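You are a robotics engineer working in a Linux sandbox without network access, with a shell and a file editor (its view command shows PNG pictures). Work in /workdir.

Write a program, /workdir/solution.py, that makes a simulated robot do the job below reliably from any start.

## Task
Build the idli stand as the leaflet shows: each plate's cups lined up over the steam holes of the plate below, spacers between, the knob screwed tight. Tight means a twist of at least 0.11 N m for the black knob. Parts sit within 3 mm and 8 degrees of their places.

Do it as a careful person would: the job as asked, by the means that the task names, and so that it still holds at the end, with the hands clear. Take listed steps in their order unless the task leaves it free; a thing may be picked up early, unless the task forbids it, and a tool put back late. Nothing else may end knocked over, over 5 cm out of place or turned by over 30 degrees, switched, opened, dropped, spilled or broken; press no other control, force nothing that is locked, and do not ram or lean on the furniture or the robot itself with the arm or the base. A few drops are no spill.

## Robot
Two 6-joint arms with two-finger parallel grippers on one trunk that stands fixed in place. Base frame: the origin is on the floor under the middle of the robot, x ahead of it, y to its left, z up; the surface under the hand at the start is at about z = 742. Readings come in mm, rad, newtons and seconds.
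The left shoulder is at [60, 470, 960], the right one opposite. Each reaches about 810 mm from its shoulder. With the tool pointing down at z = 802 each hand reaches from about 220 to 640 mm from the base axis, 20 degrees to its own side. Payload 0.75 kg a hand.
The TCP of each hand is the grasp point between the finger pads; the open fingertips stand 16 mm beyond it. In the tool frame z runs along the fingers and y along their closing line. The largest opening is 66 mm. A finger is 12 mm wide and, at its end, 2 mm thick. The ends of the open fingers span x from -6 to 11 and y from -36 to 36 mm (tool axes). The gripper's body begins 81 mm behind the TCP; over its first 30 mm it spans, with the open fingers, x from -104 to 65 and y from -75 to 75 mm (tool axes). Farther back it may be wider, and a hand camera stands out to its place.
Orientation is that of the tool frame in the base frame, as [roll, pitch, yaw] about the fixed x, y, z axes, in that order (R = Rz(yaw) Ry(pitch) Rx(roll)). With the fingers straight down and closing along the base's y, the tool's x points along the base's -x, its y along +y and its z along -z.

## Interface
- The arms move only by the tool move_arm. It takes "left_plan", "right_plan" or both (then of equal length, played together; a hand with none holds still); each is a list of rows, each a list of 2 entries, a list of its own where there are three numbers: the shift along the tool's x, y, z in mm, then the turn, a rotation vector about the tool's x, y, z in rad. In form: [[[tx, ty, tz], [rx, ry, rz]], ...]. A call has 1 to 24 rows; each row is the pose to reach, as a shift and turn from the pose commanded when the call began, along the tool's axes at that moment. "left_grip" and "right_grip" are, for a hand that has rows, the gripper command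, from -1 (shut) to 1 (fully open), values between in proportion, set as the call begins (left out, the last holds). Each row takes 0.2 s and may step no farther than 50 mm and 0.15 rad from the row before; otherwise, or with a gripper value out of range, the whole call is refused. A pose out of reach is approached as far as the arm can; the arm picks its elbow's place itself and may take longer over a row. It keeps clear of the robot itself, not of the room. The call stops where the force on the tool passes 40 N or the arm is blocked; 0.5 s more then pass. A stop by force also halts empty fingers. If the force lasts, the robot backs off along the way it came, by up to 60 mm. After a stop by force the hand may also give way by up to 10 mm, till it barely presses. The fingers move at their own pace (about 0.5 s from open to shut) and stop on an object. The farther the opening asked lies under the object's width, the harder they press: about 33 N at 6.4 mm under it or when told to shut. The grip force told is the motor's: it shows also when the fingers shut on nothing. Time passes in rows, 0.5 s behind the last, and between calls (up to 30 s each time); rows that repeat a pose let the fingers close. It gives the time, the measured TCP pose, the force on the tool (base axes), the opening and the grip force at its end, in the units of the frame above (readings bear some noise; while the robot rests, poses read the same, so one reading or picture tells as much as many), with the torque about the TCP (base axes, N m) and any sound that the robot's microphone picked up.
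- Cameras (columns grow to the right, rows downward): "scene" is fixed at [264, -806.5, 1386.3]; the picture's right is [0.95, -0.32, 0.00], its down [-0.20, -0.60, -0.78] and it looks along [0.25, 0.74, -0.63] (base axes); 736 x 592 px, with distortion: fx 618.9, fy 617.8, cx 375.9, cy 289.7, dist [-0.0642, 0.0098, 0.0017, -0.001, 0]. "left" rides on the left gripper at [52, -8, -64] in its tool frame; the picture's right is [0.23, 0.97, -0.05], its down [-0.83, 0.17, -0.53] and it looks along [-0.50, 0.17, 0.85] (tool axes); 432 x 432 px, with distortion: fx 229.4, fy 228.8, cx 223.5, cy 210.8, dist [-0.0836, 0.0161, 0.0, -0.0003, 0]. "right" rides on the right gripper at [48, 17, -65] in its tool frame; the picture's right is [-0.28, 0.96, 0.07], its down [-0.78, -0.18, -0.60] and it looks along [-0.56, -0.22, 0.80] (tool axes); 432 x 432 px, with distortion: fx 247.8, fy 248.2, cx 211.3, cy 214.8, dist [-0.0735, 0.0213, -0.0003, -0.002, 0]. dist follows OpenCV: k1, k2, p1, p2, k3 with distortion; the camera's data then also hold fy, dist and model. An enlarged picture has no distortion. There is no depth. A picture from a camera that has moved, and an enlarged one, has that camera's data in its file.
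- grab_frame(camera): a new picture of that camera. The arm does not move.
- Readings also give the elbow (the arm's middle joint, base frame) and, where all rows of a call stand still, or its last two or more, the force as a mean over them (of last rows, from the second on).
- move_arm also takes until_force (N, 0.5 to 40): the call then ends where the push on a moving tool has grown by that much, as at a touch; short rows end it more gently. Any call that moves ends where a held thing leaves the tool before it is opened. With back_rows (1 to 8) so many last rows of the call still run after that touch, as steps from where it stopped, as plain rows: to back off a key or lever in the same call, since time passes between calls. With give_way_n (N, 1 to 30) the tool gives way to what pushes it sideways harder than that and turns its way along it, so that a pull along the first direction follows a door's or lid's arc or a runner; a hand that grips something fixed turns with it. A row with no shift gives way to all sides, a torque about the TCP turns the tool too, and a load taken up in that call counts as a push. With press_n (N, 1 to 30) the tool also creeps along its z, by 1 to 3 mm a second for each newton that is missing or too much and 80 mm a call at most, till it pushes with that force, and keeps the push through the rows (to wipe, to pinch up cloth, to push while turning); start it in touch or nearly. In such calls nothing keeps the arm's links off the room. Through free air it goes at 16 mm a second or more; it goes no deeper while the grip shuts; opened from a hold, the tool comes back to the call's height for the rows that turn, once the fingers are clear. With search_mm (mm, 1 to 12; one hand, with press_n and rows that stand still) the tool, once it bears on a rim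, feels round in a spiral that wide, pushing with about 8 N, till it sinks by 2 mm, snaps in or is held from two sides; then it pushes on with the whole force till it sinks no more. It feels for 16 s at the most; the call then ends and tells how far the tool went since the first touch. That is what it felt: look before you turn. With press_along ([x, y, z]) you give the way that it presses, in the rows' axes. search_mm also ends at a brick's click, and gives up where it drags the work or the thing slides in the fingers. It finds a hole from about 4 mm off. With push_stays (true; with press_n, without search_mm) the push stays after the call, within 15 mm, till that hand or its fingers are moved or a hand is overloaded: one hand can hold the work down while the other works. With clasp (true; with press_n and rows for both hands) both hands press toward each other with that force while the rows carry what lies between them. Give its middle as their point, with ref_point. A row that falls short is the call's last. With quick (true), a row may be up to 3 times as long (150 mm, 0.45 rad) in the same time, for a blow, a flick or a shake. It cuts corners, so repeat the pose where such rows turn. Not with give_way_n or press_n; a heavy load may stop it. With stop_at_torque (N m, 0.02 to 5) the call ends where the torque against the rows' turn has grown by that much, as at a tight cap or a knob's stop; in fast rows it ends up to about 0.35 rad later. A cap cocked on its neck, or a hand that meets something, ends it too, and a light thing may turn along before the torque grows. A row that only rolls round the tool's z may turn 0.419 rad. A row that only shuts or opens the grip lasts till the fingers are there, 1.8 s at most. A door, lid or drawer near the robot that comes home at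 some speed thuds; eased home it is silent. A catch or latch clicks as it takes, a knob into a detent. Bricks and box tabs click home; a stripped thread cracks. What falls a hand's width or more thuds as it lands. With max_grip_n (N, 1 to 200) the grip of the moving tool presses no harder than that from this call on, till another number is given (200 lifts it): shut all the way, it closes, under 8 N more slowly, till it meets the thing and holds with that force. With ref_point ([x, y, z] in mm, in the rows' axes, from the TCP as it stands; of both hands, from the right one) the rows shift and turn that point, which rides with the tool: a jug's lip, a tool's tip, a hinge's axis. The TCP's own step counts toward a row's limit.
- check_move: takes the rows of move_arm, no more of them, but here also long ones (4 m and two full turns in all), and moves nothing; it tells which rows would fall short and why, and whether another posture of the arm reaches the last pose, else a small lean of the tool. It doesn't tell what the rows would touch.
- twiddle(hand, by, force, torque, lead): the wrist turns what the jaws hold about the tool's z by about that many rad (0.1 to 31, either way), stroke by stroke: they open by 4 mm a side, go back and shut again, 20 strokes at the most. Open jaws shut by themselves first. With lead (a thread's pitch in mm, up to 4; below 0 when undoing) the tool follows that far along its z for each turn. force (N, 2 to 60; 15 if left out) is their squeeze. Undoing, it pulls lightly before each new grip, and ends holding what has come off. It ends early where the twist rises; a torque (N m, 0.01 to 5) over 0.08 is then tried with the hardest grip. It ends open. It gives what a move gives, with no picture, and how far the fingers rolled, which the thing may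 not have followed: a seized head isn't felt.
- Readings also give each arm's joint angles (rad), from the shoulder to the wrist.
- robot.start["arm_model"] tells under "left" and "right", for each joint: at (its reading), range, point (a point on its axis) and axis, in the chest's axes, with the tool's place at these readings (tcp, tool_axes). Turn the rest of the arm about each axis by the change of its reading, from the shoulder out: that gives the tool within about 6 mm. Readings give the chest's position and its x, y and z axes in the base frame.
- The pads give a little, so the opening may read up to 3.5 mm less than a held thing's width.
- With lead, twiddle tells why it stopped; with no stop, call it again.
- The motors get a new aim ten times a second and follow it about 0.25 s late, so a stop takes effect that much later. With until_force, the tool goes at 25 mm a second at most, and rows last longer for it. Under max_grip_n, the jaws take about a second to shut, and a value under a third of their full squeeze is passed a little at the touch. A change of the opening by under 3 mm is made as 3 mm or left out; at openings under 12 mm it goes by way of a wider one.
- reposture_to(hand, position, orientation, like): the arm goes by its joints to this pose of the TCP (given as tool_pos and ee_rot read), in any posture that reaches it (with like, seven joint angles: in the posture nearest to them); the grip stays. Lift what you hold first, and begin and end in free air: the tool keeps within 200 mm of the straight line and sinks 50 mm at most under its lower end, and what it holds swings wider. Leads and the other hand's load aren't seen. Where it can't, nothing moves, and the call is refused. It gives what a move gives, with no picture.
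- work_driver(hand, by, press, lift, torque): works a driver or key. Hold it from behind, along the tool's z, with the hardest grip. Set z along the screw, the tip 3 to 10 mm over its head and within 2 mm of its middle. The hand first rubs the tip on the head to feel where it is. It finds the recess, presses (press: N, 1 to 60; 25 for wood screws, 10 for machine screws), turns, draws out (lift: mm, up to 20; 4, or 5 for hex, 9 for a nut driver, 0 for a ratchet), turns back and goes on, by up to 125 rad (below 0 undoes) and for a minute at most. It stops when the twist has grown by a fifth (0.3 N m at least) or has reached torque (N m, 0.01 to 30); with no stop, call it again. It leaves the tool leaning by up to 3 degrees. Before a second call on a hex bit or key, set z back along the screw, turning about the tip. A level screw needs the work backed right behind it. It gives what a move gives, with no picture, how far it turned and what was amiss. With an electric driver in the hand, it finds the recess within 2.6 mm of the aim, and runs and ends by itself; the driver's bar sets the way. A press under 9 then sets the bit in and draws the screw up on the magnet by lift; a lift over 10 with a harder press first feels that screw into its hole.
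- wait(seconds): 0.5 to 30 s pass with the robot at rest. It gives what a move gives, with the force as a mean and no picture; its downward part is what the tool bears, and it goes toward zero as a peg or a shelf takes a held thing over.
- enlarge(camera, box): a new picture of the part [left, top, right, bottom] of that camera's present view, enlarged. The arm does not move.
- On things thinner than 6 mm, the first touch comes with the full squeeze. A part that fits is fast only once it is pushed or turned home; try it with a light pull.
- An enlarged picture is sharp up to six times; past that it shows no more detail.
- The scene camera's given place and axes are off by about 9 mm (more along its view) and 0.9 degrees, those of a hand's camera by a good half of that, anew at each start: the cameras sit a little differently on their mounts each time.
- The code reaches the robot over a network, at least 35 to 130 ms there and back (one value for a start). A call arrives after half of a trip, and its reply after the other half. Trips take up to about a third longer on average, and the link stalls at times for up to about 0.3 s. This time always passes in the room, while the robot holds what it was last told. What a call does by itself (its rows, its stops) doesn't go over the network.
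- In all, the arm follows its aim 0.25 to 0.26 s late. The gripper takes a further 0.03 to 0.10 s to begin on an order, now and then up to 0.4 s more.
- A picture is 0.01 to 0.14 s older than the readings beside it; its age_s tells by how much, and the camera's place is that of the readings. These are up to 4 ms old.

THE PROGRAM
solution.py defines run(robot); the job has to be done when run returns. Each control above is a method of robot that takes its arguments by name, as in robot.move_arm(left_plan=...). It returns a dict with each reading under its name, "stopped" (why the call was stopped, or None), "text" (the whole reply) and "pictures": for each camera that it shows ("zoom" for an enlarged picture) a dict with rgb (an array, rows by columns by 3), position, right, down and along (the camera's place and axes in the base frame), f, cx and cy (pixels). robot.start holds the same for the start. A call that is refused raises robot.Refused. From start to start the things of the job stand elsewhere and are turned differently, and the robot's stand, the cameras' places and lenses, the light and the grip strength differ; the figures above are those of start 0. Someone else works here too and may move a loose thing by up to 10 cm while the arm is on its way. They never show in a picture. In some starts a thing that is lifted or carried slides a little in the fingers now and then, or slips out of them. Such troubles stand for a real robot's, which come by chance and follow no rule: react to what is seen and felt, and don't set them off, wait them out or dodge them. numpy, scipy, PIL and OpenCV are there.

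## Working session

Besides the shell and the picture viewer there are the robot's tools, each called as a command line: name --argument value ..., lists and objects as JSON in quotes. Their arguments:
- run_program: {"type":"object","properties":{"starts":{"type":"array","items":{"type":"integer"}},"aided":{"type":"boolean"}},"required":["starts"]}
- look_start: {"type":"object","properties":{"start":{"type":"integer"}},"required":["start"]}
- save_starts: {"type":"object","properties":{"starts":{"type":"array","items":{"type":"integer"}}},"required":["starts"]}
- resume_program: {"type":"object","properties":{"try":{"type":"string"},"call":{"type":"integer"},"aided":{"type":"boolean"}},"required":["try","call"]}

Start 0 reads:
time: 0.0
left_tool_pos: [318.9, 151.9, 1018.2]
left_ee_rot: [3.127, -0.011, 3.138]
left_ft_force: [0.2, -0.3, -0.2]
left_moment: [0.05, 0.02, 0.0]
left_gripper_width: 65.9
left_finger_force: 0.0
left_joint angles: [0.888, 0.188, 0.0, 1.47, 0.0, 1.501, 0.885]
left_elbow: [132.1, 381.1, 1244.0]
right_tool_pos: [396.7, -210.9, 1005.9]
right_ee_rot: [-3.135, -0.012, -3.138]
right_ft_force: [0.3, -0.4, -0.3]
right_moment: [0.0, 0.03, 0.0]
right_gripper_width: 65.9
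right_finger_force: 0.1
right_joint angles: [0.654, 0.241, 0.0, 1.435, 0.003, 1.48, 0.649]
right_elbow: [163.0, -390.9, 1237.1]
chest position: [0.0, 0.1, 959.8]
chest axes: [[1.0, 0.0, 0.0], [0.0, 1.0, 0.0], [0.0, 0.0, 1.0]]
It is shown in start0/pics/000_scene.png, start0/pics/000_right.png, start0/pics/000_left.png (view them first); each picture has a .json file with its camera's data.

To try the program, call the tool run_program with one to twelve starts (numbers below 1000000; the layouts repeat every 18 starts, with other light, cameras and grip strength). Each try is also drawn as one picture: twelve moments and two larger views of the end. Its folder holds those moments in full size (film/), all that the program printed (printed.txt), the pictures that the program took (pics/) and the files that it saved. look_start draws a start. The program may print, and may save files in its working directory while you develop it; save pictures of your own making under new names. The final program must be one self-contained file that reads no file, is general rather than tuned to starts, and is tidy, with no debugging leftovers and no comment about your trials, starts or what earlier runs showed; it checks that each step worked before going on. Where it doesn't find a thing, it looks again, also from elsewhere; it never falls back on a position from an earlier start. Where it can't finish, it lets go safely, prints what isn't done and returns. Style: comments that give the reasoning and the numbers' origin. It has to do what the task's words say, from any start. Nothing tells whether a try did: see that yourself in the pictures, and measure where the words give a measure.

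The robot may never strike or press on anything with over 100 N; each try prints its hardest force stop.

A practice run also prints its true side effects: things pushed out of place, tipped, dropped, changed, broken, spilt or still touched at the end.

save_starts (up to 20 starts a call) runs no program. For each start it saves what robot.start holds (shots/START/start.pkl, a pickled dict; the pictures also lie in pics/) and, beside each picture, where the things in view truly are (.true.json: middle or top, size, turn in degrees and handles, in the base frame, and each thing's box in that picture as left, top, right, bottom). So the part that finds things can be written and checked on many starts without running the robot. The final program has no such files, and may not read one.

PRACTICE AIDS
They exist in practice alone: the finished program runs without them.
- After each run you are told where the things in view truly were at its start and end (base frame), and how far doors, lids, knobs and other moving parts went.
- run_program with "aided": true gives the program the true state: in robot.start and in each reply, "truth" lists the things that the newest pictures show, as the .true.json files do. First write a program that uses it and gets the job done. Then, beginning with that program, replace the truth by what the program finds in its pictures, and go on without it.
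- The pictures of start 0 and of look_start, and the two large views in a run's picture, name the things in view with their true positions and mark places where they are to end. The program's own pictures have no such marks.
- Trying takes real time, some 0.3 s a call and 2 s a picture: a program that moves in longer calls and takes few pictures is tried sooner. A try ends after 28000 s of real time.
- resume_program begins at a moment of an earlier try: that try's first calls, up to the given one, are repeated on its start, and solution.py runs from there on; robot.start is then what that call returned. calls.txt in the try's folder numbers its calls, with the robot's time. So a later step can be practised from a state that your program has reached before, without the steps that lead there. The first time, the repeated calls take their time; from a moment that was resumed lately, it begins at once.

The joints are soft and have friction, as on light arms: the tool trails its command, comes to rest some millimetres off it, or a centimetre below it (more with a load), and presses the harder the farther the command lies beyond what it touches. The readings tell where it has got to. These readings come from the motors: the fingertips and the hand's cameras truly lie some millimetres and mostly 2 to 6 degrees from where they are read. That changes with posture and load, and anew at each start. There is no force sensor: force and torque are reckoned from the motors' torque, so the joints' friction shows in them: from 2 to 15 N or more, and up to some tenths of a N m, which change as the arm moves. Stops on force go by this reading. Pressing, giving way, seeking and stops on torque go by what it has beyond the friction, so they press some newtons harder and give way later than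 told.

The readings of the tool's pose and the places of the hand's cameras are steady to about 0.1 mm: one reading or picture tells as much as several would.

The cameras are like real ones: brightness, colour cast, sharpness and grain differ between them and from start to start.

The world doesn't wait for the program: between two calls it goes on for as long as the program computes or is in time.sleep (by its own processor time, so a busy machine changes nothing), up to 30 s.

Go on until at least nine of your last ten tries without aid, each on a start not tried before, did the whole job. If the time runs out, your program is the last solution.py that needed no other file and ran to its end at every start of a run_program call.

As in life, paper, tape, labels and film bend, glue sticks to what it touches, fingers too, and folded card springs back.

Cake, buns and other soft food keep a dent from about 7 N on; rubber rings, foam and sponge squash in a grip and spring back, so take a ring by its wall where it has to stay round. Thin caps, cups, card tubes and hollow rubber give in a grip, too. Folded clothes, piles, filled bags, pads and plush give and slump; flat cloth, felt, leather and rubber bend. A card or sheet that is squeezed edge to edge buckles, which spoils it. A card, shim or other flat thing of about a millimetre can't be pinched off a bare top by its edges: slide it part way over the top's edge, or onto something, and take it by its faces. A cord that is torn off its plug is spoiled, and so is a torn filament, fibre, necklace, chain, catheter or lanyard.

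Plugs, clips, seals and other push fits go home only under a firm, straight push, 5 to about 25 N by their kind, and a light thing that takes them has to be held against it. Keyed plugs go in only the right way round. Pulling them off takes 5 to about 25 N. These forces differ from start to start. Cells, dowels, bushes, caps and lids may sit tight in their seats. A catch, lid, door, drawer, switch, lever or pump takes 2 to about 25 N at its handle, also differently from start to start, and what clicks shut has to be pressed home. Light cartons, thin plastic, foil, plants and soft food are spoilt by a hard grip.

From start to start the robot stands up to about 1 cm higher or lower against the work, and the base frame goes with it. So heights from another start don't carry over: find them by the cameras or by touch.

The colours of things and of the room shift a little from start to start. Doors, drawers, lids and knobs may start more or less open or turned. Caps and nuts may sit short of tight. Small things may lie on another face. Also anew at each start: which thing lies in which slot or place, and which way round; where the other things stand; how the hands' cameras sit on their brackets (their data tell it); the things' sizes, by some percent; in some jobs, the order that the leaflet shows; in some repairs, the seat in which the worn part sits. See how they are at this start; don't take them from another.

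```bash
cd /workdir && ls -laR . | head -50 && cat start0/pics/*.json
```

```text
.:
total 16
drwxr-xr-x  4 agent agent 4096 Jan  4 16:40 .
drwxr-xr-x 22 root  root  4096 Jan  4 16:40 ..
drwxr-xr-x  2 agent agent 4096 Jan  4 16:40 pics
drwxr-xr-x  3 agent agent 4096 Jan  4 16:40 start0

./pics:
total 8
drwxr-xr-x 2 agent agent 4096 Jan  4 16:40 .
drwxr-xr-x 4 agent agent 4096 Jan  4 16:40 ..

./start0:
total 12
drwxr-xr-x 3 agent agent 4096 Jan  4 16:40 .
drwxr-xr-x 4 agent agent 4096 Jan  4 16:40 ..
drwxr-xr-x 2 agent agent 4096 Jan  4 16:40 pics

./start0/pics:
total 1052
drwxr-xr-x 2 agent agent   4096 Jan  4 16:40 .
drwxr-xr-x 3 agent agent   4096 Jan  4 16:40 ..
-rw-r--r-- 1 agent agent    271 Jan  1  1970 000_left.json
-rw-r--r-- 1 agent agent 221325 Jan  1  1970 000_left.png
-rw-r--r-- 1 agent agent    278 Jan  1  1970 000_right.json
-rw-r--r-- 1 agent agent 287596 Jan  1  1970 000_right.png
-rw-r--r-- 1 agent agent    275 Jan  1  1970 000_scene.json
-rw-r--r-- 1 agent agent 540361 Jan  1  1970 000_scene.png
{"position": [265.8, 143.1, 1081.3], "right": [-0.2296, 0.9709, 0.068], "down": [0.8371, 0.1613, 0.5227], "along": [0.4966, 0.1769, -0.8498], "f": 229.4, "cx": 223.5, "cy": 210.8, "fy": 228.8, "dist": [-0.0836, 0.0161, 0.0, -0.0003, 0], "model": "radial", "age_s": 0.047}{"position": [349.9, -193.5, 1072.2], "right": [0.2729, 0.9589, -0.0774], "down": [0.7855, -0.1756, 0.5934], "along": [0.5554, -0.2228, -0.8012], "f": 247.8, "cx": 211.3, "cy": 214.8, "fy": 248.2, "dist": [-0.0735, 0.0213, -0.0003, -0.002, 0], "model": "radial", "age_s": 0.031}{"position": [264.0, -806.5, 1386.3], "right": [0.9479, -0.3184, 0.0], "down": [-0.2005, -0.5969, -0.7768], "along": [0.2474, 0.7364, -0.6297], "f": 618.9, "cx": 375.9, "cy": 289.7, "fy": 617.8, "dist": [-0.0642, 0.0098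, 0.0017, -0.001, 0], "model": "radial", "age_s": 0.081}
```

View /workdir/start0/pics/000_scene.png

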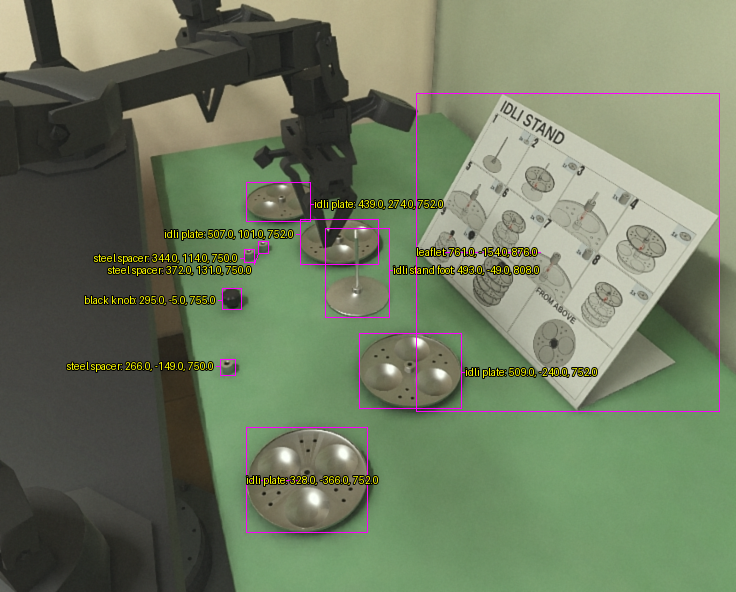

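View /workdir/start0/pics/000_right.png

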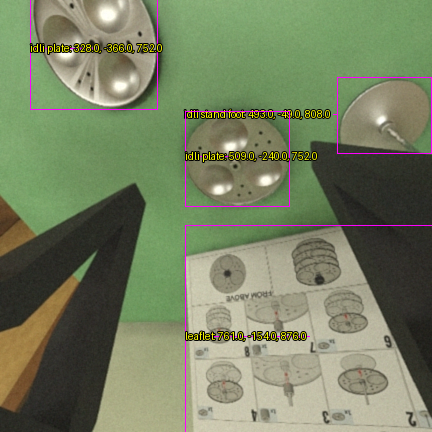

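View /workdir/start0/pics/000_left.png

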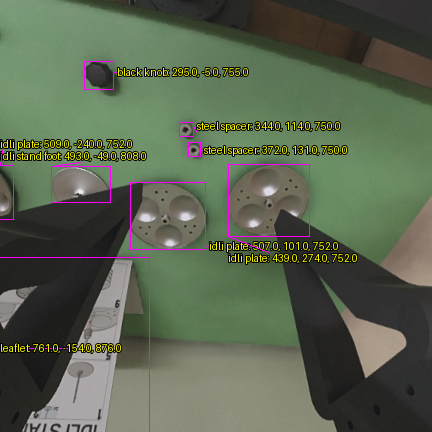

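save_starts --starts '[0,1,2,3,4,5,6,7,8,9,10,11,12,13,14,15,16,17]'

```text
shots/0: start.pkl, pics/000_scene.true.json, pics/000_right.true.json, pics/000_left.true.json
shots/1: start.pkl, pics/000_scene.true.json, pics/000_right.true.json, pics/000_left.true.json
shots/2: start.pkl, pics/000_scene.true.json, pics/000_right.true.json, pics/000_left.true.json
shots/3: start.pkl, pics/000_scene.true.json, pics/000_right.true.json, pics/000_left.true.json
shots/4: start.pkl, pics/000_scene.true.json, pics/000_right.true.json, pics/000_left.true.json
shots/5: start.pkl, pics/000_scene.true.json, pics/000_right.true.json, pics/000_left.true.json
shots/6: start.pkl, pics/000_scene.true.json, pics/000_right.true.json, pics/000_left.true.json
shots/7: start.pkl, pics/000_scene.true.json, pics/000_right.true.json, pics/000_left.true.json
shots/8: start.pkl, pics/000_scene.true.json, pics/000_right.true.json, pics/000_left.true.json
shots/9: start.pkl, pics/000_scene.true.json, pics/000_right.true.json, pics/000_left.true.json
shots/10: start.pkl, pics/000_scene.true.json, pics/000_right.true.json, pics/000_left.true.json
shots/11: start.pkl, pics/000_scene.true.json, pics/000_right.true.json, pics/000_left.true.json
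shots/12: start.pkl, pics/000_scene.true.json, pics/000_right.true.json, pics/000_left.true.json
shots/13: start.pkl, pics/000_scene.true.json, pics/000_right.true.json, pics/000_left.true.json
shots/14: start.pkl, pics/000_scene.true.json, pics/000_right.true.json, pics/000_left.true.json
shots/15: start.pkl, pics/000_scene.true.json, pics/000_right.true.json, pics/000_left.true.json
shots/16: start.pkl, pics/000_scene.true.json, pics/000_right.true.json, pics/000_left.true.json
shots/17: start.pkl, pics/000_scene.true.json, pics/000_right.true.json, pics/000_left.true.json
```

```bash
cd /workdir && nproc && free -g && python3 -V && python3 -c "
import cv2, scipy, numpy; print(cv2.__version__, scipy.__version__, numpy.__version__)"; pip list 2>/dev/null; which gcc g++ cc
```

```text
2
               total        used        free      shared  buff/cache   available
Mem:               3           0           3           0           0           3
Swap:              0           0           0
Python 3.13.15
4.12.0 1.16.1 2.3.5which: no gcc in (/usr/local/sbin:/usr/local/bin:/usr/sbin:/usr/bin:/sbin:/bin)
which: no g++ in (/usr/local/sbin:/usr/local/bin:/usr/sbin:/usr/bin:/sbin:/bin)
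which: no cc in (/usr/local/sbin:/usr/local/bin:/usr/sbin:/usr/bin:/sbin:/bin)
```

```bash
cd /workdir && ls shots/0 shots/0/pics && cat shots/0/pics/000_scene.true.json && python3 -c "
import pickle
d=pickle.load(open('shots/0/start.pkl','rb'))
for k,v in d.items():
    if k=='pictures':
        for c,p in v.items(): print(c,{a:(b if a!='rgb' else b.shape) for a,b in p.items()})
    else: print(k,repr(v))
"
```

```text
shots/0:
pics
start.pkl

shots/0/pics:
000_left.json
000_left.png
000_left.true.json
000_right.json
000_right.png
000_right.true.json
000_scene.json
000_scene.png
000_scene.true.json
{"time_s": 0.0, "things": [{"name": "idli stand foot", "centre": [493.0, -49.0, 808.0], "size": [104.0, 104.0, 132.0], "yaw": -9.0, "tilt": 0, "foot_top_z": [742.0, 874.0], "box": [325, 228, 389, 317]}, {"name": "idli plate", "centre": [507.0, 101.0, 752.0], "size": [143.0, 143.0, 20.0], "yaw": -77.0, "tilt": 0, "foot_top_z": [742.0, 762.0], "box": [300, 219, 378, 264]}, {"name": "steel spacer", "centre": [344.0, 114.0, 750.0], "size": [17.0, 17.0, 15.0], "yaw": 44.0, "tilt": 0, "foot_top_z": [742.0, 757.0], "box": [244, 249, 254, 262]}, {"name": "idli plate", "centre": [509.0, -240.0, 752.0], "size": [143.0, 143.0, 20.0], "yaw": -27.0, "tilt": 0, "foot_top_z": [742.0, 762.0], "box": [359, 333, 461, 408]}, {"name": "steel spacer", "centre": [372.0, 131.0, 750.0], "size": [17.0, 17.0, 15.0], "yaw": 6.0, "tilt": 0, "foot_top_z": [742.0, 757.0], "box": [258, 241, 268, 253]}, {"name": "idli plate", "centre": [439.0, 274.0, 752.0], "size": [143.0, 143.0, 20.0], "yaw": -4.0, "tilt": 0, "foot_top_z": [742.0, 762.0], "box": [246, 182, 310, 221]}, {"name": "steel spacer", "centre": [266.0, -149.0, 750.0], "size": [17.0, 17.0, 15.0], "yaw": -101.0, "tilt": 0, "foot_top_z": [742.0, 757.0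], "box": [220, 359, 235, 375]}, {"name": "idli plate", "centre": [328.0, -366.0, 752.0], "size": [143.0, 143.0, 20.0], "yaw": -75.0, "tilt": 0, "foot_top_z": [742.0, 762.0], "box": [246, 427, 367, 532]}, {"name": "black knob", "centre": [295.0, -5.0, 755.0], "size": [29.0, 29.0, 26.0], "yaw": -92.0, "tilt": 0, "foot_top_z": [742.0, 768.0], "box": [222, 288, 241, 309]}, {"name": "leaflet", "centre": [761.0, -154.0, 876.0], "size": [423.0, 194.0, 267.0], "yaw": -82.0, "tilt": 0, "foot_top_z": [742.0, 1009.0], "box": [416, 93, 719, 411]}]}stopped None
text 'time: 0.0\nleft_tool_pos: [318.9, 151.9, 1018.2]\nleft_ee_rot: [3.127, -0.011, 3.138]\nleft_ft_force: [0.2, -0.3, -0.2]\nleft_moment: [0.05, 0.02, 0.0]\nleft_gripper_width: 65.9\nleft_finger_force: 0.0\nleft_joint angles: [0.888, 0.188, 0.0, 1.47, 0.0, 1.501, 0.885]\nleft_elbow: [132.1, 381.1, 1244.0]\nright_tool_pos: [396.7, -210.9, 1005.9]\nright_ee_rot: [-3.135, -0.012, -3.138]\nright_ft_force: [0.3, -0.4, -0.3]\nright_moment: [0.0, 0.03, 0.0]\nright_gripper_width: 65.9\nright_finger_force: 0.1\nright_joint angles: [0.654, 0.241, 0.0, 1.435, 0.003, 1.48, 0.649]\nright_elbow: [163.0, -390.9, 1237.1]\nchest position: [0.0, 0.1, 959.8]\nchest axes: [[1.0, 0.0, 0.0], [0.0, 1.0, 0.0], [0.0, 0.0, 1.0]]'
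time 0.0
left_tool_pos [318.9, 151.9, 1018.2]
left_ee_rot [3.127, -0.011, 3.138]
left_ft_force [0.2, -0.3, -0.2]
left_moment [0.05, 0.02, 0.0]
left_gripper_width 65.9
left_finger_force 0.0
left_joint angles [0.888, 0.188, 0.0, 1.47, 0.0, 1.501, 0.885]
left_elbow [132.1, 381.1, 1244.0]
right_tool_pos [396.7, -210.9, 1005.9]
right_ee_rot [-3.135, -0.012, -3.138]
right_ft_force [0.3, -0.4, -0.3]
right_moment [0.0, 0.03, 0.0]
right_gripper_width 65.9
right_finger_force 0.1
right_joint angles [0.654, 0.241, 0.0, 1.435, 0.003, 1.48, 0.649]
right_elbow [163.0, -390.9, 1237.1]
chest position [0.0, 0.1, 959.8]
chest axes [[1.0, 0.0, 0.0], [0.0, 1.0, 0.0], [0.0, 0.0, 1.0]]
scene {'position': array([ 264. , -806.5, 1386.3]), 'right': array([ 0.9479, -0.3184,  0.    ]), 'down': array([-0.2005, -0.5969, -0.7768]), 'along': array([ 0.2474,  0.7364, -0.6297]), 'f': 618.9, 'cx': 375.9, 'cy': 289.7, 'fy': 617.8, 'dist': array([-0.0642,  0.0098,  0.0017, -0.001 ,  0.    ]), 'model': 'radial', 'age_s': 0.081, 'rgb': (592, 736, 3)}
right {'position': array([ 349.9, -193.5, 1072.2]), 'right': array([ 0.2729,  0.9589, -0.0774]), 'down': array([ 0.7855, -0.1756,  0.5934]), 'along': array([ 0.5554, -0.2228, -0.8012]), 'f': 247.8, 'cx': 211.3, 'cy': 214.8, 'fy': 248.2, 'dist': array([-0.0735,  0.0213, -0.0003, -0.002 ,  0.    ]), 'model': 'radial', 'age_s': 0.031, 'rgb': (432, 432, 3)}
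left {'position': array([ 265.8,  143.1, 1081.3]), 'right': array([-0.2296,  0.9709,  0.068 ]), 'down': array([0.8371, 0.1613, 0.5227]), 'along': array([ 0.4966,  0.1769, -0.8498]), 'f': 229.4, 'cx': 223.5, 'cy': 210.8, 'fy': 228.8, 'dist': array([-0.0836,  0.0161,  0.    , -0.0003,  0.    ]), 'model': 'radial', 'age_s': 0.047, 'rgb': (432, 432, 3)}
arm_model {'left': {'at': [0.88785, 0.1878, 0.0, 1.46922, -0.00017, 1.50133, 0.88418], 'range': [[-3.05433, 3.05433], [-1.81514, 1.22173], [0.0, 0.0], [0.03491, 3.10669], [-3.05433, 3.05433], [-1.8326, 2.19911], [-3.05433, 3.05433]], 'point': [[60.0, 470.0, -48.0], [60.0, 470.0, 0.0], [60.0, 470.0, 0.0], [132.3, 381.2, 283.6], [258.0, 226.6, 266.4], [320.9, 149.3, 257.8], [319.8, 150.7, 153.1]], 'axis': [[0.0, 0.0, -1.0], [0.7757, 0.6311, 0.0], [0.0, 0.0, 0.0], [0.7757, 0.6311, 0.0], [-0.6288, 0.7728, 0.0861], [0.7757, 0.6311, 0.0002], [0.0105, -0.0131, 0.9999]], 'slides': [False, False, False, False, False, False, False], 'tcp': [318.9, 152.0, 58.1], 'tool_axes': [[-0.9999, 0.0027, 0.0097], [0.0029, 0.9999, 0.0131], [-0.0097, 0.0131, -0.9999]]}, 'right': {'at': [0.65502, 0.24103, 0.0, 1.43484, 0.00297, 1.48021, 0.64944], 'range': [[-3.05433, 3.05433], [-1.81514, 1.22173], [0.0, 0.0], [0.03491, 3.10669], [-3.05433, 3.05433], [-1.8326, 2.19911], [-3.05433, 3.05433]], 'point': [[60.0, -470.0, -48.1], [60.0, -470.0, 0.0], [60.0, -470.0, 0.0], [162.7, -391.2, 277.1], [320.4, -270.0, 256.1], [399.3, -209.4, 245.7], [397.9, -210.1, 140.9]], 'axis': [[0.0, 0.0, 1.0], [-0.6091, 0.7931, 0.0], [0.0, 0.0, 0.0], [-0.6091, 0.7931, 0.0], [0.7887, 0.6058, -0.1048], [-0.6089, 0.7933, 0.0029], [-0.0132, -0.0065, -0.9999]], 'slides': [False, False, False, False, False, False, False], 'tcp': [396.7, -210.7, 45.9], 'tool_axes': [[-0.9999, -0.0044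, 0.0125], [-0.0044, 1.0, -0.0065], [-0.0124, -0.0065, -0.9999]]}}
```

```bash
cd /workdir && python3 -c "
import json
for s in range(18):
    t=json.load(open(f'shots/{s}/pics/000_scene.true.json'))
    print(s)
    for x in (t if isinstance(t,list) else t['things']): print('   ',{k:v for k,v in x.items() if k!='box'})
" | head -120
python3 -c "
import cv2,numpy as np
ims=[cv2.imread(f'/workdir/shots/{s}/pics/000_scene.png') for s in range(18)]
for k in range(3):
    a=ims[6*k:6*k+6]
    cv2.imwrite(f'/tmp/m{k}.png',np.vstack([np.hstack(a[:3]),np.hstack(a[3:])]))
"
```

```text
0
    {'name': 'idli stand foot', 'centre': [493.0, -49.0, 808.0], 'size': [104.0, 104.0, 132.0], 'yaw': -9.0, 'tilt': 0, 'foot_top_z': [742.0, 874.0]}
    {'name': 'idli plate', 'centre': [507.0, 101.0, 752.0], 'size': [143.0, 143.0, 20.0], 'yaw': -77.0, 'tilt': 0, 'foot_top_z': [742.0, 762.0]}
    {'name': 'steel spacer', 'centre': [344.0, 114.0, 750.0], 'size': [17.0, 17.0, 15.0], 'yaw': 44.0, 'tilt': 0, 'foot_top_z': [742.0, 757.0]}
    {'name': 'idli plate', 'centre': [509.0, -240.0, 752.0], 'size': [143.0, 143.0, 20.0], 'yaw': -27.0, 'tilt': 0, 'foot_top_z': [742.0, 762.0]}
    {'name': 'steel spacer', 'centre': [372.0, 131.0, 750.0], 'size': [17.0, 17.0, 15.0], 'yaw': 6.0, 'tilt': 0, 'foot_top_z': [742.0, 757.0]}
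    {'name': 'idli plate', 'centre': [439.0, 274.0, 752.0], 'size': [143.0, 143.0, 20.0], 'yaw': -4.0, 'tilt': 0, 'foot_top_z': [742.0, 762.0]}
    {'name': 'steel spacer', 'centre': [266.0, -149.0, 750.0], 'size': [17.0, 17.0, 15.0], 'yaw': -101.0, 'tilt': 0, 'foot_top_z': [742.0, 757.0]}
    {'name': 'idli plate', 'centre': [328.0, -366.0, 752.0], 'size': [143.0, 143.0, 20.0], 'yaw': -75.0, 'tilt': 0, 'foot_top_z': [742.0, 762.0]}
    {'name': 'black knob', 'centre': [295.0, -5.0, 755.0], 'size': [29.0, 29.0, 26.0], 'yaw': -92.0, 'tilt': 0, 'foot_top_z': [742.0, 768.0]}
    {'name': 'leaflet', 'centre': [761.0, -154.0, 876.0], 'size': [423.0, 194.0, 267.0], 'yaw': -82.0, 'tilt': 0, 'foot_top_z': [742.0, 1009.0]}
1
    {'name': 'idli stand foot', 'centre': [556.0, -162.0, 817.0], 'size': [108.0, 108.0, 137.0], 'yaw': -109.0, 'tilt': 0, 'foot_top_z': [748.0, 885.0]}
    {'name': 'idli plate', 'centre': [554.0, 50.0, 759.0], 'size': [148.0, 148.0, 21.0], 'yaw': -79.0, 'tilt': 0, 'foot_top_z': [748.0, 769.0]}
    {'name': 'steel spacer', 'centre': [335.0, 21.0, 756.0], 'size': [18.0, 18.0, 16.0], 'yaw': -54.0, 'tilt': 0, 'foot_top_z': [748.0, 764.0]}
    {'name': 'idli plate', 'centre': [504.0, -367.0, 759.0], 'size': [148.0, 148.0, 21.0], 'yaw': -19.0, 'tilt': 0, 'foot_top_z': [748.0, 769.0]}
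    {'name': 'steel spacer', 'centre': [285.0, -114.0, 756.0], 'size': [18.0, 18.0, 16.0], 'yaw': -52.0, 'tilt': 0, 'foot_top_z': [748.0, 764.0]}
    {'name': 'idli plate', 'centre': [415.0, 170.0, 759.0], 'size': [148.0, 148.0, 21.0], 'yaw': 7.0, 'tilt': 0, 'foot_top_z': [748.0, 769.0]}
    {'name': 'steel spacer', 'centre': [372.0, -341.0, 756.0], 'size': [18.0, 18.0, 16.0], 'yaw': -81.0, 'tilt': 0, 'foot_top_z': [748.0, 764.0]}
    {'name': 'idli plate', 'centre': [307.0, -450.0, 759.0], 'size': [148.0, 148.0, 21.0], 'yaw': -76.0, 'tilt': 0, 'foot_top_z': [748.0, 769.0]}
    {'name': 'black knob', 'centre': [319.0, -288.0, 762.0], 'size': [30.0, 30.0, 27.0], 'yaw': 18.0, 'tilt': 0, 'foot_top_z': [748.0, 775.0]}
    {'name': 'leaflet', 'centre': [743.0, -171.0, 874.0], 'size': [398.0, 183.0, 252.0], 'yaw': -99.0, 'tilt': 0, 'foot_top_z': [748.0, 1000.0]}
2
    {'name': 'idli stand foot', 'centre': [434.0, 27.0, 805.0], 'size': [105.0, 105.0, 134.0], 'yaw': -97.0, 'tilt': 0, 'foot_top_z': [738.0, 872.0]}
    {'name': 'idli plate', 'centre': [502.0, 210.0, 748.0], 'size': [145.0, 145.0, 21.0], 'yaw': -94.0, 'tilt': 0, 'foot_top_z': [738.0, 759.0]}
    {'name': 'steel spacer', 'centre': [346.0, 157.0, 746.0], 'size': [18.0, 18.0, 16.0], 'yaw': 97.0, 'tilt': 0, 'foot_top_z': [738.0, 754.0]}
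    {'name': 'idli plate', 'centre': [465.0, -170.0, 748.0], 'size': [145.0, 145.0, 21.0], 'yaw': -27.0, 'tilt': 0, 'foot_top_z': [738.0, 759.0]}
    {'name': 'steel spacer', 'centre': [278.0, 67.0, 746.0], 'size': [18.0, 18.0, 16.0], 'yaw': -84.0, 'tilt': 0, 'foot_top_z': [738.0, 754.0]}
    {'name': 'idli plate', 'centre': [363.0, 339.0, 748.0], 'size': [145.0, 145.0, 21.0], 'yaw': -14.0, 'tilt': 0, 'foot_top_z': [738.0, 759.0]}
    {'name': 'steel spacer', 'centre': [332.0, -162.0, 746.0], 'size': [18.0, 18.0, 16.0], 'yaw': -104.0, 'tilt': 0, 'foot_top_z': [738.0, 754.0]}
    {'name': 'idli plate', 'centre': [366.0, -333.0, 748.0], 'size': [145.0, 145.0, 21.0], 'yaw': -74.0, 'tilt': 0, 'foot_top_z': [738.0, 759.0]}
    {'name': 'black knob', 'centre': [320.0, -83.0, 751.0], 'size': [29.0, 29.0, 26.0], 'yaw': 75.0, 'tilt': 0, 'foot_top_z': [738.0, 765.0]}
3
    {'name': 'idli stand foot', 'centre': [453.0, -14.0, 812.0], 'size': [105.0, 105.0, 134.0], 'yaw': -97.0, 'tilt': 0, 'foot_top_z': [745.0, 879.0]}
    {'name': 'idli plate', 'centre': [537.0, 146.0, 755.0], 'size': [145.0, 145.0, 21.0], 'yaw': -86.0, 'tilt': 0, 'foot_top_z': [745.0, 766.0]}
    {'name': 'steel spacer', 'centre': [311.0, -22.0, 753.0], 'size': [18.0, 18.0, 16.0], 'yaw': -125.0, 'tilt': 0, 'foot_top_z': [745.0, 761.0]}
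    {'name': 'idli plate', 'centre': [545.0, -231.0, 755.0], 'size': [145.0, 145.0, 21.0], 'yaw': -62.0, 'tilt': 0, 'foot_top_z': [745.0, 766.0]}
    {'name': 'steel spacer', 'centre': [408.0, 62.0, 753.0], 'size': [18.0, 18.0, 16.0], 'yaw': -108.0, 'tilt': 0, 'foot_top_z': [745.0, 761.0]}
    {'name': 'idli plate', 'centre': [384.0, 205.0, 755.0], 'size': [145.0, 145.0, 21.0], 'yaw': 17.0, 'tilt': 0, 'foot_top_z': [745.0, 766.0]}
    {'name': 'steel spacer', 'centre': [305.0, -125.0, 753.0], 'size': [18.0, 18.0, 16.0], 'yaw': -77.0, 'tilt': 0, 'foot_top_z': [745.0, 761.0]}
    {'name': 'idli plate', 'centre': [349.0, -376.0, 755.0], 'size': [145.0, 145.0, 21.0], 'yaw': -82.0, 'tilt': 0, 'foot_top_z': [745.0, 766.0]}
    {'name': 'black knob', 'centre': [387.0, -173.0, 758.0], 'size': [29.0, 29.0, 26.0], 'yaw': -56.0, 'tilt': 0, 'foot_top_z': [745.0, 771.0]}
4
    {'name': 'idli stand foot', 'centre': [441.0, -75.0, 806.0], 'size': [105.0, 105.0, 132.0], 'yaw': -90.0, 'tilt': 0, 'foot_top_z': [739.0, 872.0]}
    {'name': 'idli plate', 'centre': [486.0, 115.0, 750.0], 'size': [143.0, 143.0, 20.0], 'yaw': -106.0, 'tilt': 0, 'foot_top_z': [740.0, 760.0]}
    {'name': 'steel spacer', 'centre': [349.0, 80.0, 747.0], 'size': [17.0, 17.0, 15.0], 'yaw': -152.0, 'tilt': 0, 'foot_top_z': [739.0, 755.0]}
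    {'name': 'idli plate', 'centre': [451.0, -254.0, 750.0], 'size': [143.0, 143.0, 20.0], 'yaw': -40.0, 'tilt': 0, 'foot_top_z': [740.0, 760.0]}
    {'name': 'steel spacer', 'centre': [227.0, -8.0, 747.0], 'size': [17.0, 17.0, 15.0], 'yaw': -55.0, 'tilt': 0, 'foot_top_z': [739.0, 755.0]}
    {'name': 'idli plate', 'centre': [319.0, 258.0, 750.0], 'size': [143.0, 143.0, 20.0], 'yaw': 12.0, 'tilt': 0, 'foot_top_z': [740.0, 760.0]}
    {'name': 'steel spacer', 'centre': [327.0, -189.0, 747.0], 'size': [17.0, 17.0, 15.0], 'yaw': 34.0, 'tilt': 0, 'foot_top_z': [739.0, 755.0]}
    {'name': 'idli plate', 'centre': [351.0, -399.0, 750.0], 'size': [143.0, 143.0, 20.0], 'yaw': -79.0, 'tilt': 0, 'foot_top_z': [740.0, 760.0]}
    {'name': 'black knob', 'centre': [287.0, -113.0, 753.0], 'size': [29.0, 29.0, 26.0], 'yaw': -78.0, 'tilt': 0, 'foot_top_z': [740.0, 766.0]}
5
    {'name': 'idli stand foot', 'centre': [474.0, 27.0, 802.0], 'size': [103.0, 103.0, 131.0], 'yaw': -94.0, 'tilt': 0, 'foot_top_z': [737.0, 867.0]}
    {'name': 'idli plate', 'centre': [548.0, 200.0, 747.0], 'size': [141.0, 141.0, 20.0], 'yaw': -74.0, 'tilt': 0, 'foot_top_z': [737.0, 757.0]}
    {'name': 'steel spacer', 'centre': [259.0, 151.0, 744.0], 'size': [17.0, 17.0, 15.0], 'yaw': -46.0, 'tilt': 0, 'foot_top_z': [737.0, 752.0]}
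    {'name': 'idli plate', 'centre': [539.0, -175.0, 747.0], 'size': [141.0, 141.0, 20.0], 'yaw': -33.0, 'tilt': 0, 'foot_top_z': [737.0, 757.0]}
    {'name': 'steel spacer', 'centre': [392.0, 84.0, 744.0], 'size': [17.0, 17.0, 15.0], 'yaw': -50.0, 'tilt': 0, 'foot_top_z': [737.0, 752.0]}
    {'name': 'idli plate', 'centre': [363.0, 382.0, 747.0], 'size': [141.0, 141.0, 20.0], 'yaw': -5.0, 'tilt': 0, 'foot_top_z': [737.0, 757.0]}
    {'name': 'steel spacer', 'centre': [310.0, -133.0, 744.0], 'size': [17.0, 17.0, 15.0], 'yaw': -50.0, 'tilt': 0, 'foot_top_z': [737.0, 752.0]}
    {'name': 'idli plate', 'centre': [330.0, -271.0, 747.0], 'size': [141.0, 141.0, 20.0], 'yaw': -83.0, 'tilt': 0, 'foot_top_z': [737.0, 757.0]}
    {'name': 'black knob', 'centre': [331.0, 60.0, 750.0], 'size': [29.0, 29.0, 26.0], 'yaw': 127.0, 'tilt': 0, 'foot_top_z': [737.0, 762.0]}
6
    {'name': 'idli stand foot', 'centre': [364.0, -107.0, 801.0], 'size': [100.0, 100.0, 127.0], 'yaw': -88.0, 'tilt': 0, 'foot_top_z': [737.0, 864.0]}
    {'name': 'idli plate', 'centre': [504.0, 86.0, 747.0], 'size': [137.0, 137.0, 19.0], 'yaw': -100.0, 'tilt': 0, 'foot_top_z': [737.0, 757.0]}
    {'name': 'steel spacer', 'centre': [279.0, 26.0, 745.0], 'size': [17.0, 17.0, 15.0], 'yaw': -68.0, 'tilt': 0, 'foot_top_z': [737.0, 752.0]}
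    {'name': 'idli plate', 'centre': [456.0, -269.0, 747.0], 'size': [137.0, 137.0, 19.0], 'yaw': -46.0, 'tilt': 0, 'foot_top_z': [737.0, 757.0]}
    {'name': 'steel spacer', 'centre': [389.0, 52.0, 745.0], 'size': [17.0, 17.0, 15.0], 'yaw': -138.0, 'tilt': 0, 'foot_top_z': [737.0, 752.0]}
    {'name': 'idli plate', 'centre': [307.0, 197.0, 747.0], 'size': [137.0, 137.0, 19.0], 'yaw': 23.0, 'tilt': 0, 'foot_top_z': [737.0, 757.0]}
    {'name': 'steel spacer', 'centre': [243.0, -158.0, 745.0], 'size': [17.0, 17.0, 15.0], 'yaw': 83.0, 'tilt': 0, 'foot_top_z': [737.0, 752.0]}
    {'name': 'idli plate', 'centre': [331.0, -397.0, 747.0], 'size': [137.0, 137.0, 19.0], 'yaw': -78.0, 'tilt': 0, 'foot_top_z': [737.0, 757.0]}
    {'name': 'black knob', 'centre': [241.0, -86.0, 750.0], 'size': [28.0, 28.0, 25.0], 'yaw': -45.0, 'tilt': 0, 'foot_top_z': [737.0, 762.0]}
    {'name': 'leaflet', 'centre': [739.0, -57.0, 866.0], 'size': [406.0, 186.0, 257.0], 'yaw': -74.0, 'tilt': 0, 'foot_top_z': [737.0, 994.0]}
7
    {'name': 'idli stand foot', 'centre': [519.0, -69.0, 805.0], 'size': [104.0, 104.0, 131.0], 'yaw': -81.0, 'tilt': 0, 'foot_top_z': [739.0, 870.0]}
    {'name': 'idli plate', 'centre': [548.0, 111.0, 749.0], 'size': [142.0, 142.0, 20.0], 'yaw': -120.0, 'tilt': 0, 'foot_top_z': [739.0, 759.0]}
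    {'name': 'steel spacer', 'centre': [335.0, -6.0, 747.0], 'size': [17.0, 17.0, 15.0], 'yaw': -98.0, 'tilt': 0, 'foot_top_z': [739.0, 754.0]}
    {'name': 'idli plate', 'centre': [517.0, -274.0, 749.0], 'size': [142.0, 142.0, 20.0], 'yaw': -41.0, 'tilt': 0, 'foot_top_z': [739.0, 759.0]}
    {'name': 'steel spacer', 'centre': [398.0, -66.0, 747.0], 'size': [17.0, 17.0, 15.0], 'yaw': -51.0, 'tilt': 0, 'foot_top_z': [739.0, 754.0]}
    {'name': 'idli plate', 'centre': [389.0, 193.0, 749.0], 'size': [142.0, 142.0, 20.0], 'yaw': -9.0, 'tilt': 0, 'foot_top_z': [739.0, 759.0]}
    {'name': 'steel spacer', 'centre': [331.0, -126.0, 747.0], 'size': [17.0, 17.0, 15.0], 'yaw': -139.0, 'tilt': 0, 'foot_top_z': [739.0, 754.0]}
    {'name': 'idli plate', 'centre': [414.0, -442.0, 749.0], 'size': [142.0, 142.0, 20.0], 'yaw': -95.0, 'tilt': 0, 'foot_top_z': [739.0, 759.0]}
    {'name': 'black knob', 'centre': [362.0, -206.0, 752.0], 'size': [29.0, 29.0, 26.0], 'yaw': -132.0, 'tilt': 0, 'foot_top_z': [739.0, 765.0]}
    {'name': 'leaflet', 'centre': [795.0, -235.0, 866.0], 'size': [401.0, 184.0, 253.0], 'yaw': -108.0, 'tilt': 0, 'foot_top_z': [739.0, 992.0]}
8
    {'name': 'idli stand foot', 'centre': [559.0, -51.0, 798.0], 'size': [106.0, 106.0, 135.0], 'yaw': 7.0, 'tilt': 0, 'foot_top_z': [731.0, 866.0]}
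    {'name': 'idli plate', 'centre': [521.0, 142.0, 741.0], 'size': [146.0, 146.0, 21.0], 'yaw': -94.0, 'tilt': 0, 'foot_top_z': [731.0, 751.0]}
    {'name': 'steel spacer', 'centre': [283.0, -3.0, 739.0], 'size': [18.0, 18.0, 16.0], 'yaw': -127.0, 'tilt': 0, 'foot_top_z': [731.0, 746.0]}
    {'name': 'idli plate', 'centre': [493.0, -258.0, 741.0], 'size': [146.0, 146.0, 21.0], 'yaw': -49.0, 'tilt': 0, 'foot_top_z': [731.0, 751.0]}
    {'name': 'steel spacer', 'centre': [424.0, -28.0, 739.0], 'size': [18.0, 18.0, 16.0], 'yaw': 132.0, 'tilt': 0, 'foot_top_z': [731.0, 746.0]}
    {'name': 'idli plate', 'centre': [332.0, 218.0, 741.0], 'size': [146.0, 146.0, 21.0], 'yaw': 11.0, 'tilt': 0, 'foot_top_z': [731.0, 751.0]}
    {'name': 'steel spacer', 'centre': [340.0, -238.0, 739.0], 'size': [18.0, 18.0, 16.0], 'yaw': 60.0, 'tilt': 0, 'foot_top_z': [731.0, 746.0]}
    {'name': 'idli plate', 'centre': [338.0, -385.0, 741.0], 'size': [146.0, 146.0, 21.0], 'yaw': -76.0, 'tilt': 0, 'foot_top_z': [731.0, 751.0]}
    {'name': 'black knob', 'centre': [272.0, -46.0, 744.0], 'size': [30.0, 30.0, 27.0], 'yaw': 79.0, 'tilt': 0, 'foot_top_z': [731.0, 757.0]}
9
    {'name': 'idli stand foot', 'centre': [481.0, -43.0, 803.0], 'size': [107.0, 107.0, 135.0], 'yaw': -109.0, 'tilt': 0, 'foot_top_z': [735.0, 870.0]}
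    {'name': 'idli plate', 'centre': [548.0, 136.0, 745.0], 'size': [147.0, 147.0, 21.0], 'yaw': -69.0, 'tilt': 0, 'foot_top_z': [735.0, 756.0]}
    {'name': 'steel spacer', 'centre': [315.0, 46.0, 743.0], 'size': [18.0, 18.0, 16.0], 'yaw': -135.0, 'tilt': 0, 'foot_top_z': [735.0, 751.0]}
    {'name': 'idli plate', 'centre': [542.0, -238.0, 745.0], 'size': [147.0, 147.0, 21.0], 'yaw': -54.0, 'tilt': 0, 'foot_top_z': [735.0, 756.0]}
    {'name': 'steel spacer', 'centre': [337.0, -93.0, 743.0], 'size': [18.0, 18.0, 16.0], 'yaw': -156.0, 'tilt': 0, 'foot_top_z': [735.0, 751.0]}
    {'name': 'idli plate', 'centre': [379.0, 219.0, 745.0], 'size': [147.0, 147.0, 21.0], 'yaw': 6.0, 'tilt': 0, 'foot_top_z': [735.0, 756.0]}
    {'name': 'steel spacer', 'centre': [320.0, -175.0, 743.0], 'size': [18.0, 18.0, 16.0], 'yaw': -70.0, 'tilt': 0, 'foot_top_z': [735.0, 751.0]}
    {'name': 'idli plate', 'centre': [399.0, -334.0, 745.0], 'size': [147.0, 147.0, 21.0], 'yaw': -79.0, 'tilt': 0, 'foot_top_z': [735.0, 756.0]}
    {'name': 'black knob', 'centre': [394.0, -127.0, 748.0], 'size': [30.0, 30.0, 27.0], 'yaw': 140.0, 'tilt': 0, 'foot_top_z': [735.0, 762.0]}
10
    {'name': 'idli stand foot', 'centre': [386.0, 83.0, 806.0], 'size': [107.0, 107.0, 135.0], 'yaw': -99.0, 'tilt': 0, 'foot_top_z': [738.0, 874.0]}
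    {'name': 'idli plate', 'centre': [479.0, 274.0, 749.0], 'size': [146.0, 146.0, 21.0], 'yaw': -96.0, 'tilt': 0, 'foot_top_z': [738.0, 759.0]}
    {'name': 'steel spacer', 'centre': [241.0, 88.0, 746.0], 'size': [18.0, 18.0, 16.0], 'yaw': -127.0, 'tilt': 0, 'foot_top_z': [738.0, 754.0]}
    {'name': 'idli plate', 'centre': [465.0, -76.0, 749.0], 'size': [146.0, 146.0, 21.0], 'yaw': -76.0, 'tilt': 0, 'foot_top_z': [738.0, 759.0]}
    {'name': 'steel spacer', 'centre': [301.0, 24.0, 746.0], 'size': [18.0, 18.0, 16.0], 'yaw': 126.0, 'tilt': 0, 'foot_top_z': [738.0, 754.0]}
    {'name': 'idli plate', 'centre': [281.0, 374.0, 749.0], 'size': [146.0, 146.0, 21.0], 'yaw': -7.0, 'tilt': 0, 'foot_top_z': [738.0, 759.0]}
    {'name': 'steel spacer', 'centre': [313.0, -97.0, 746.0], 'size': [18.0, 18.0, 16.0], 'yaw': 96.0, 'tilt': 0, 'foot_top_z': [738.0, 754.0]}
    {'name': 'idli plate', 'centre': [327.0, -202.0, 749.0], 'size': [146.0, 146.0, 21.0], 'yaw': -55.0, 'tilt': 0, 'foot_top_z': [738.0, 759.0]}
    {'name': 'black knob', 'centre': [240.0, -1.0, 752.0], 'size': [30.0, 30.0, 27.0], 'yaw': -64.0, 'tilt': 0, 'foot_top_z': [738.0, 765.0]}
    {'name': 'leaflet', 'centre': [725.0, 181.0, 863.0], 'size': [393.0, 180.0, 248.0], 'yaw': -82.0, 'tilt': 0, 'foot_top_z': [738.0, 987.0]}
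11
    {'name': 'idli stand foot', 'centre': [425.0, -16.0, 796.0], 'size': [104.0, 104.0, 132.0], 'yaw': -101.0, 'tilt': 0, 'foot_top_z': [730.0, 862.0]}
    {'name': 'idli plate', 'centre': [465.0, 159.0, 740.0], 'size': [143.0, 143.0, 20.0], 'yaw': -90.0, 'tilt': 0, 'foot_top_z': [730.0, 750.0]}
    {'name': 'steel spacer', 'centre': [339.0, 145.0, 738.0], 'size': [17.0, 17.0, 15.0], 'yaw': -43.0, 'tilt': 0, 'foot_top_z': [730.0, 746.0]}
    {'name': 'idli plate', 'centre': [544.0, -228.0, 740.0], 'size': [143.0, 143.0, 20.0], 'yaw': -27.0, 'tilt': 0, 'foot_top_z': [730.0, 750.0]}Exception ignored on flushing sys.stdout:
BrokenPipeError: [Errno 32] Broken pipe
```

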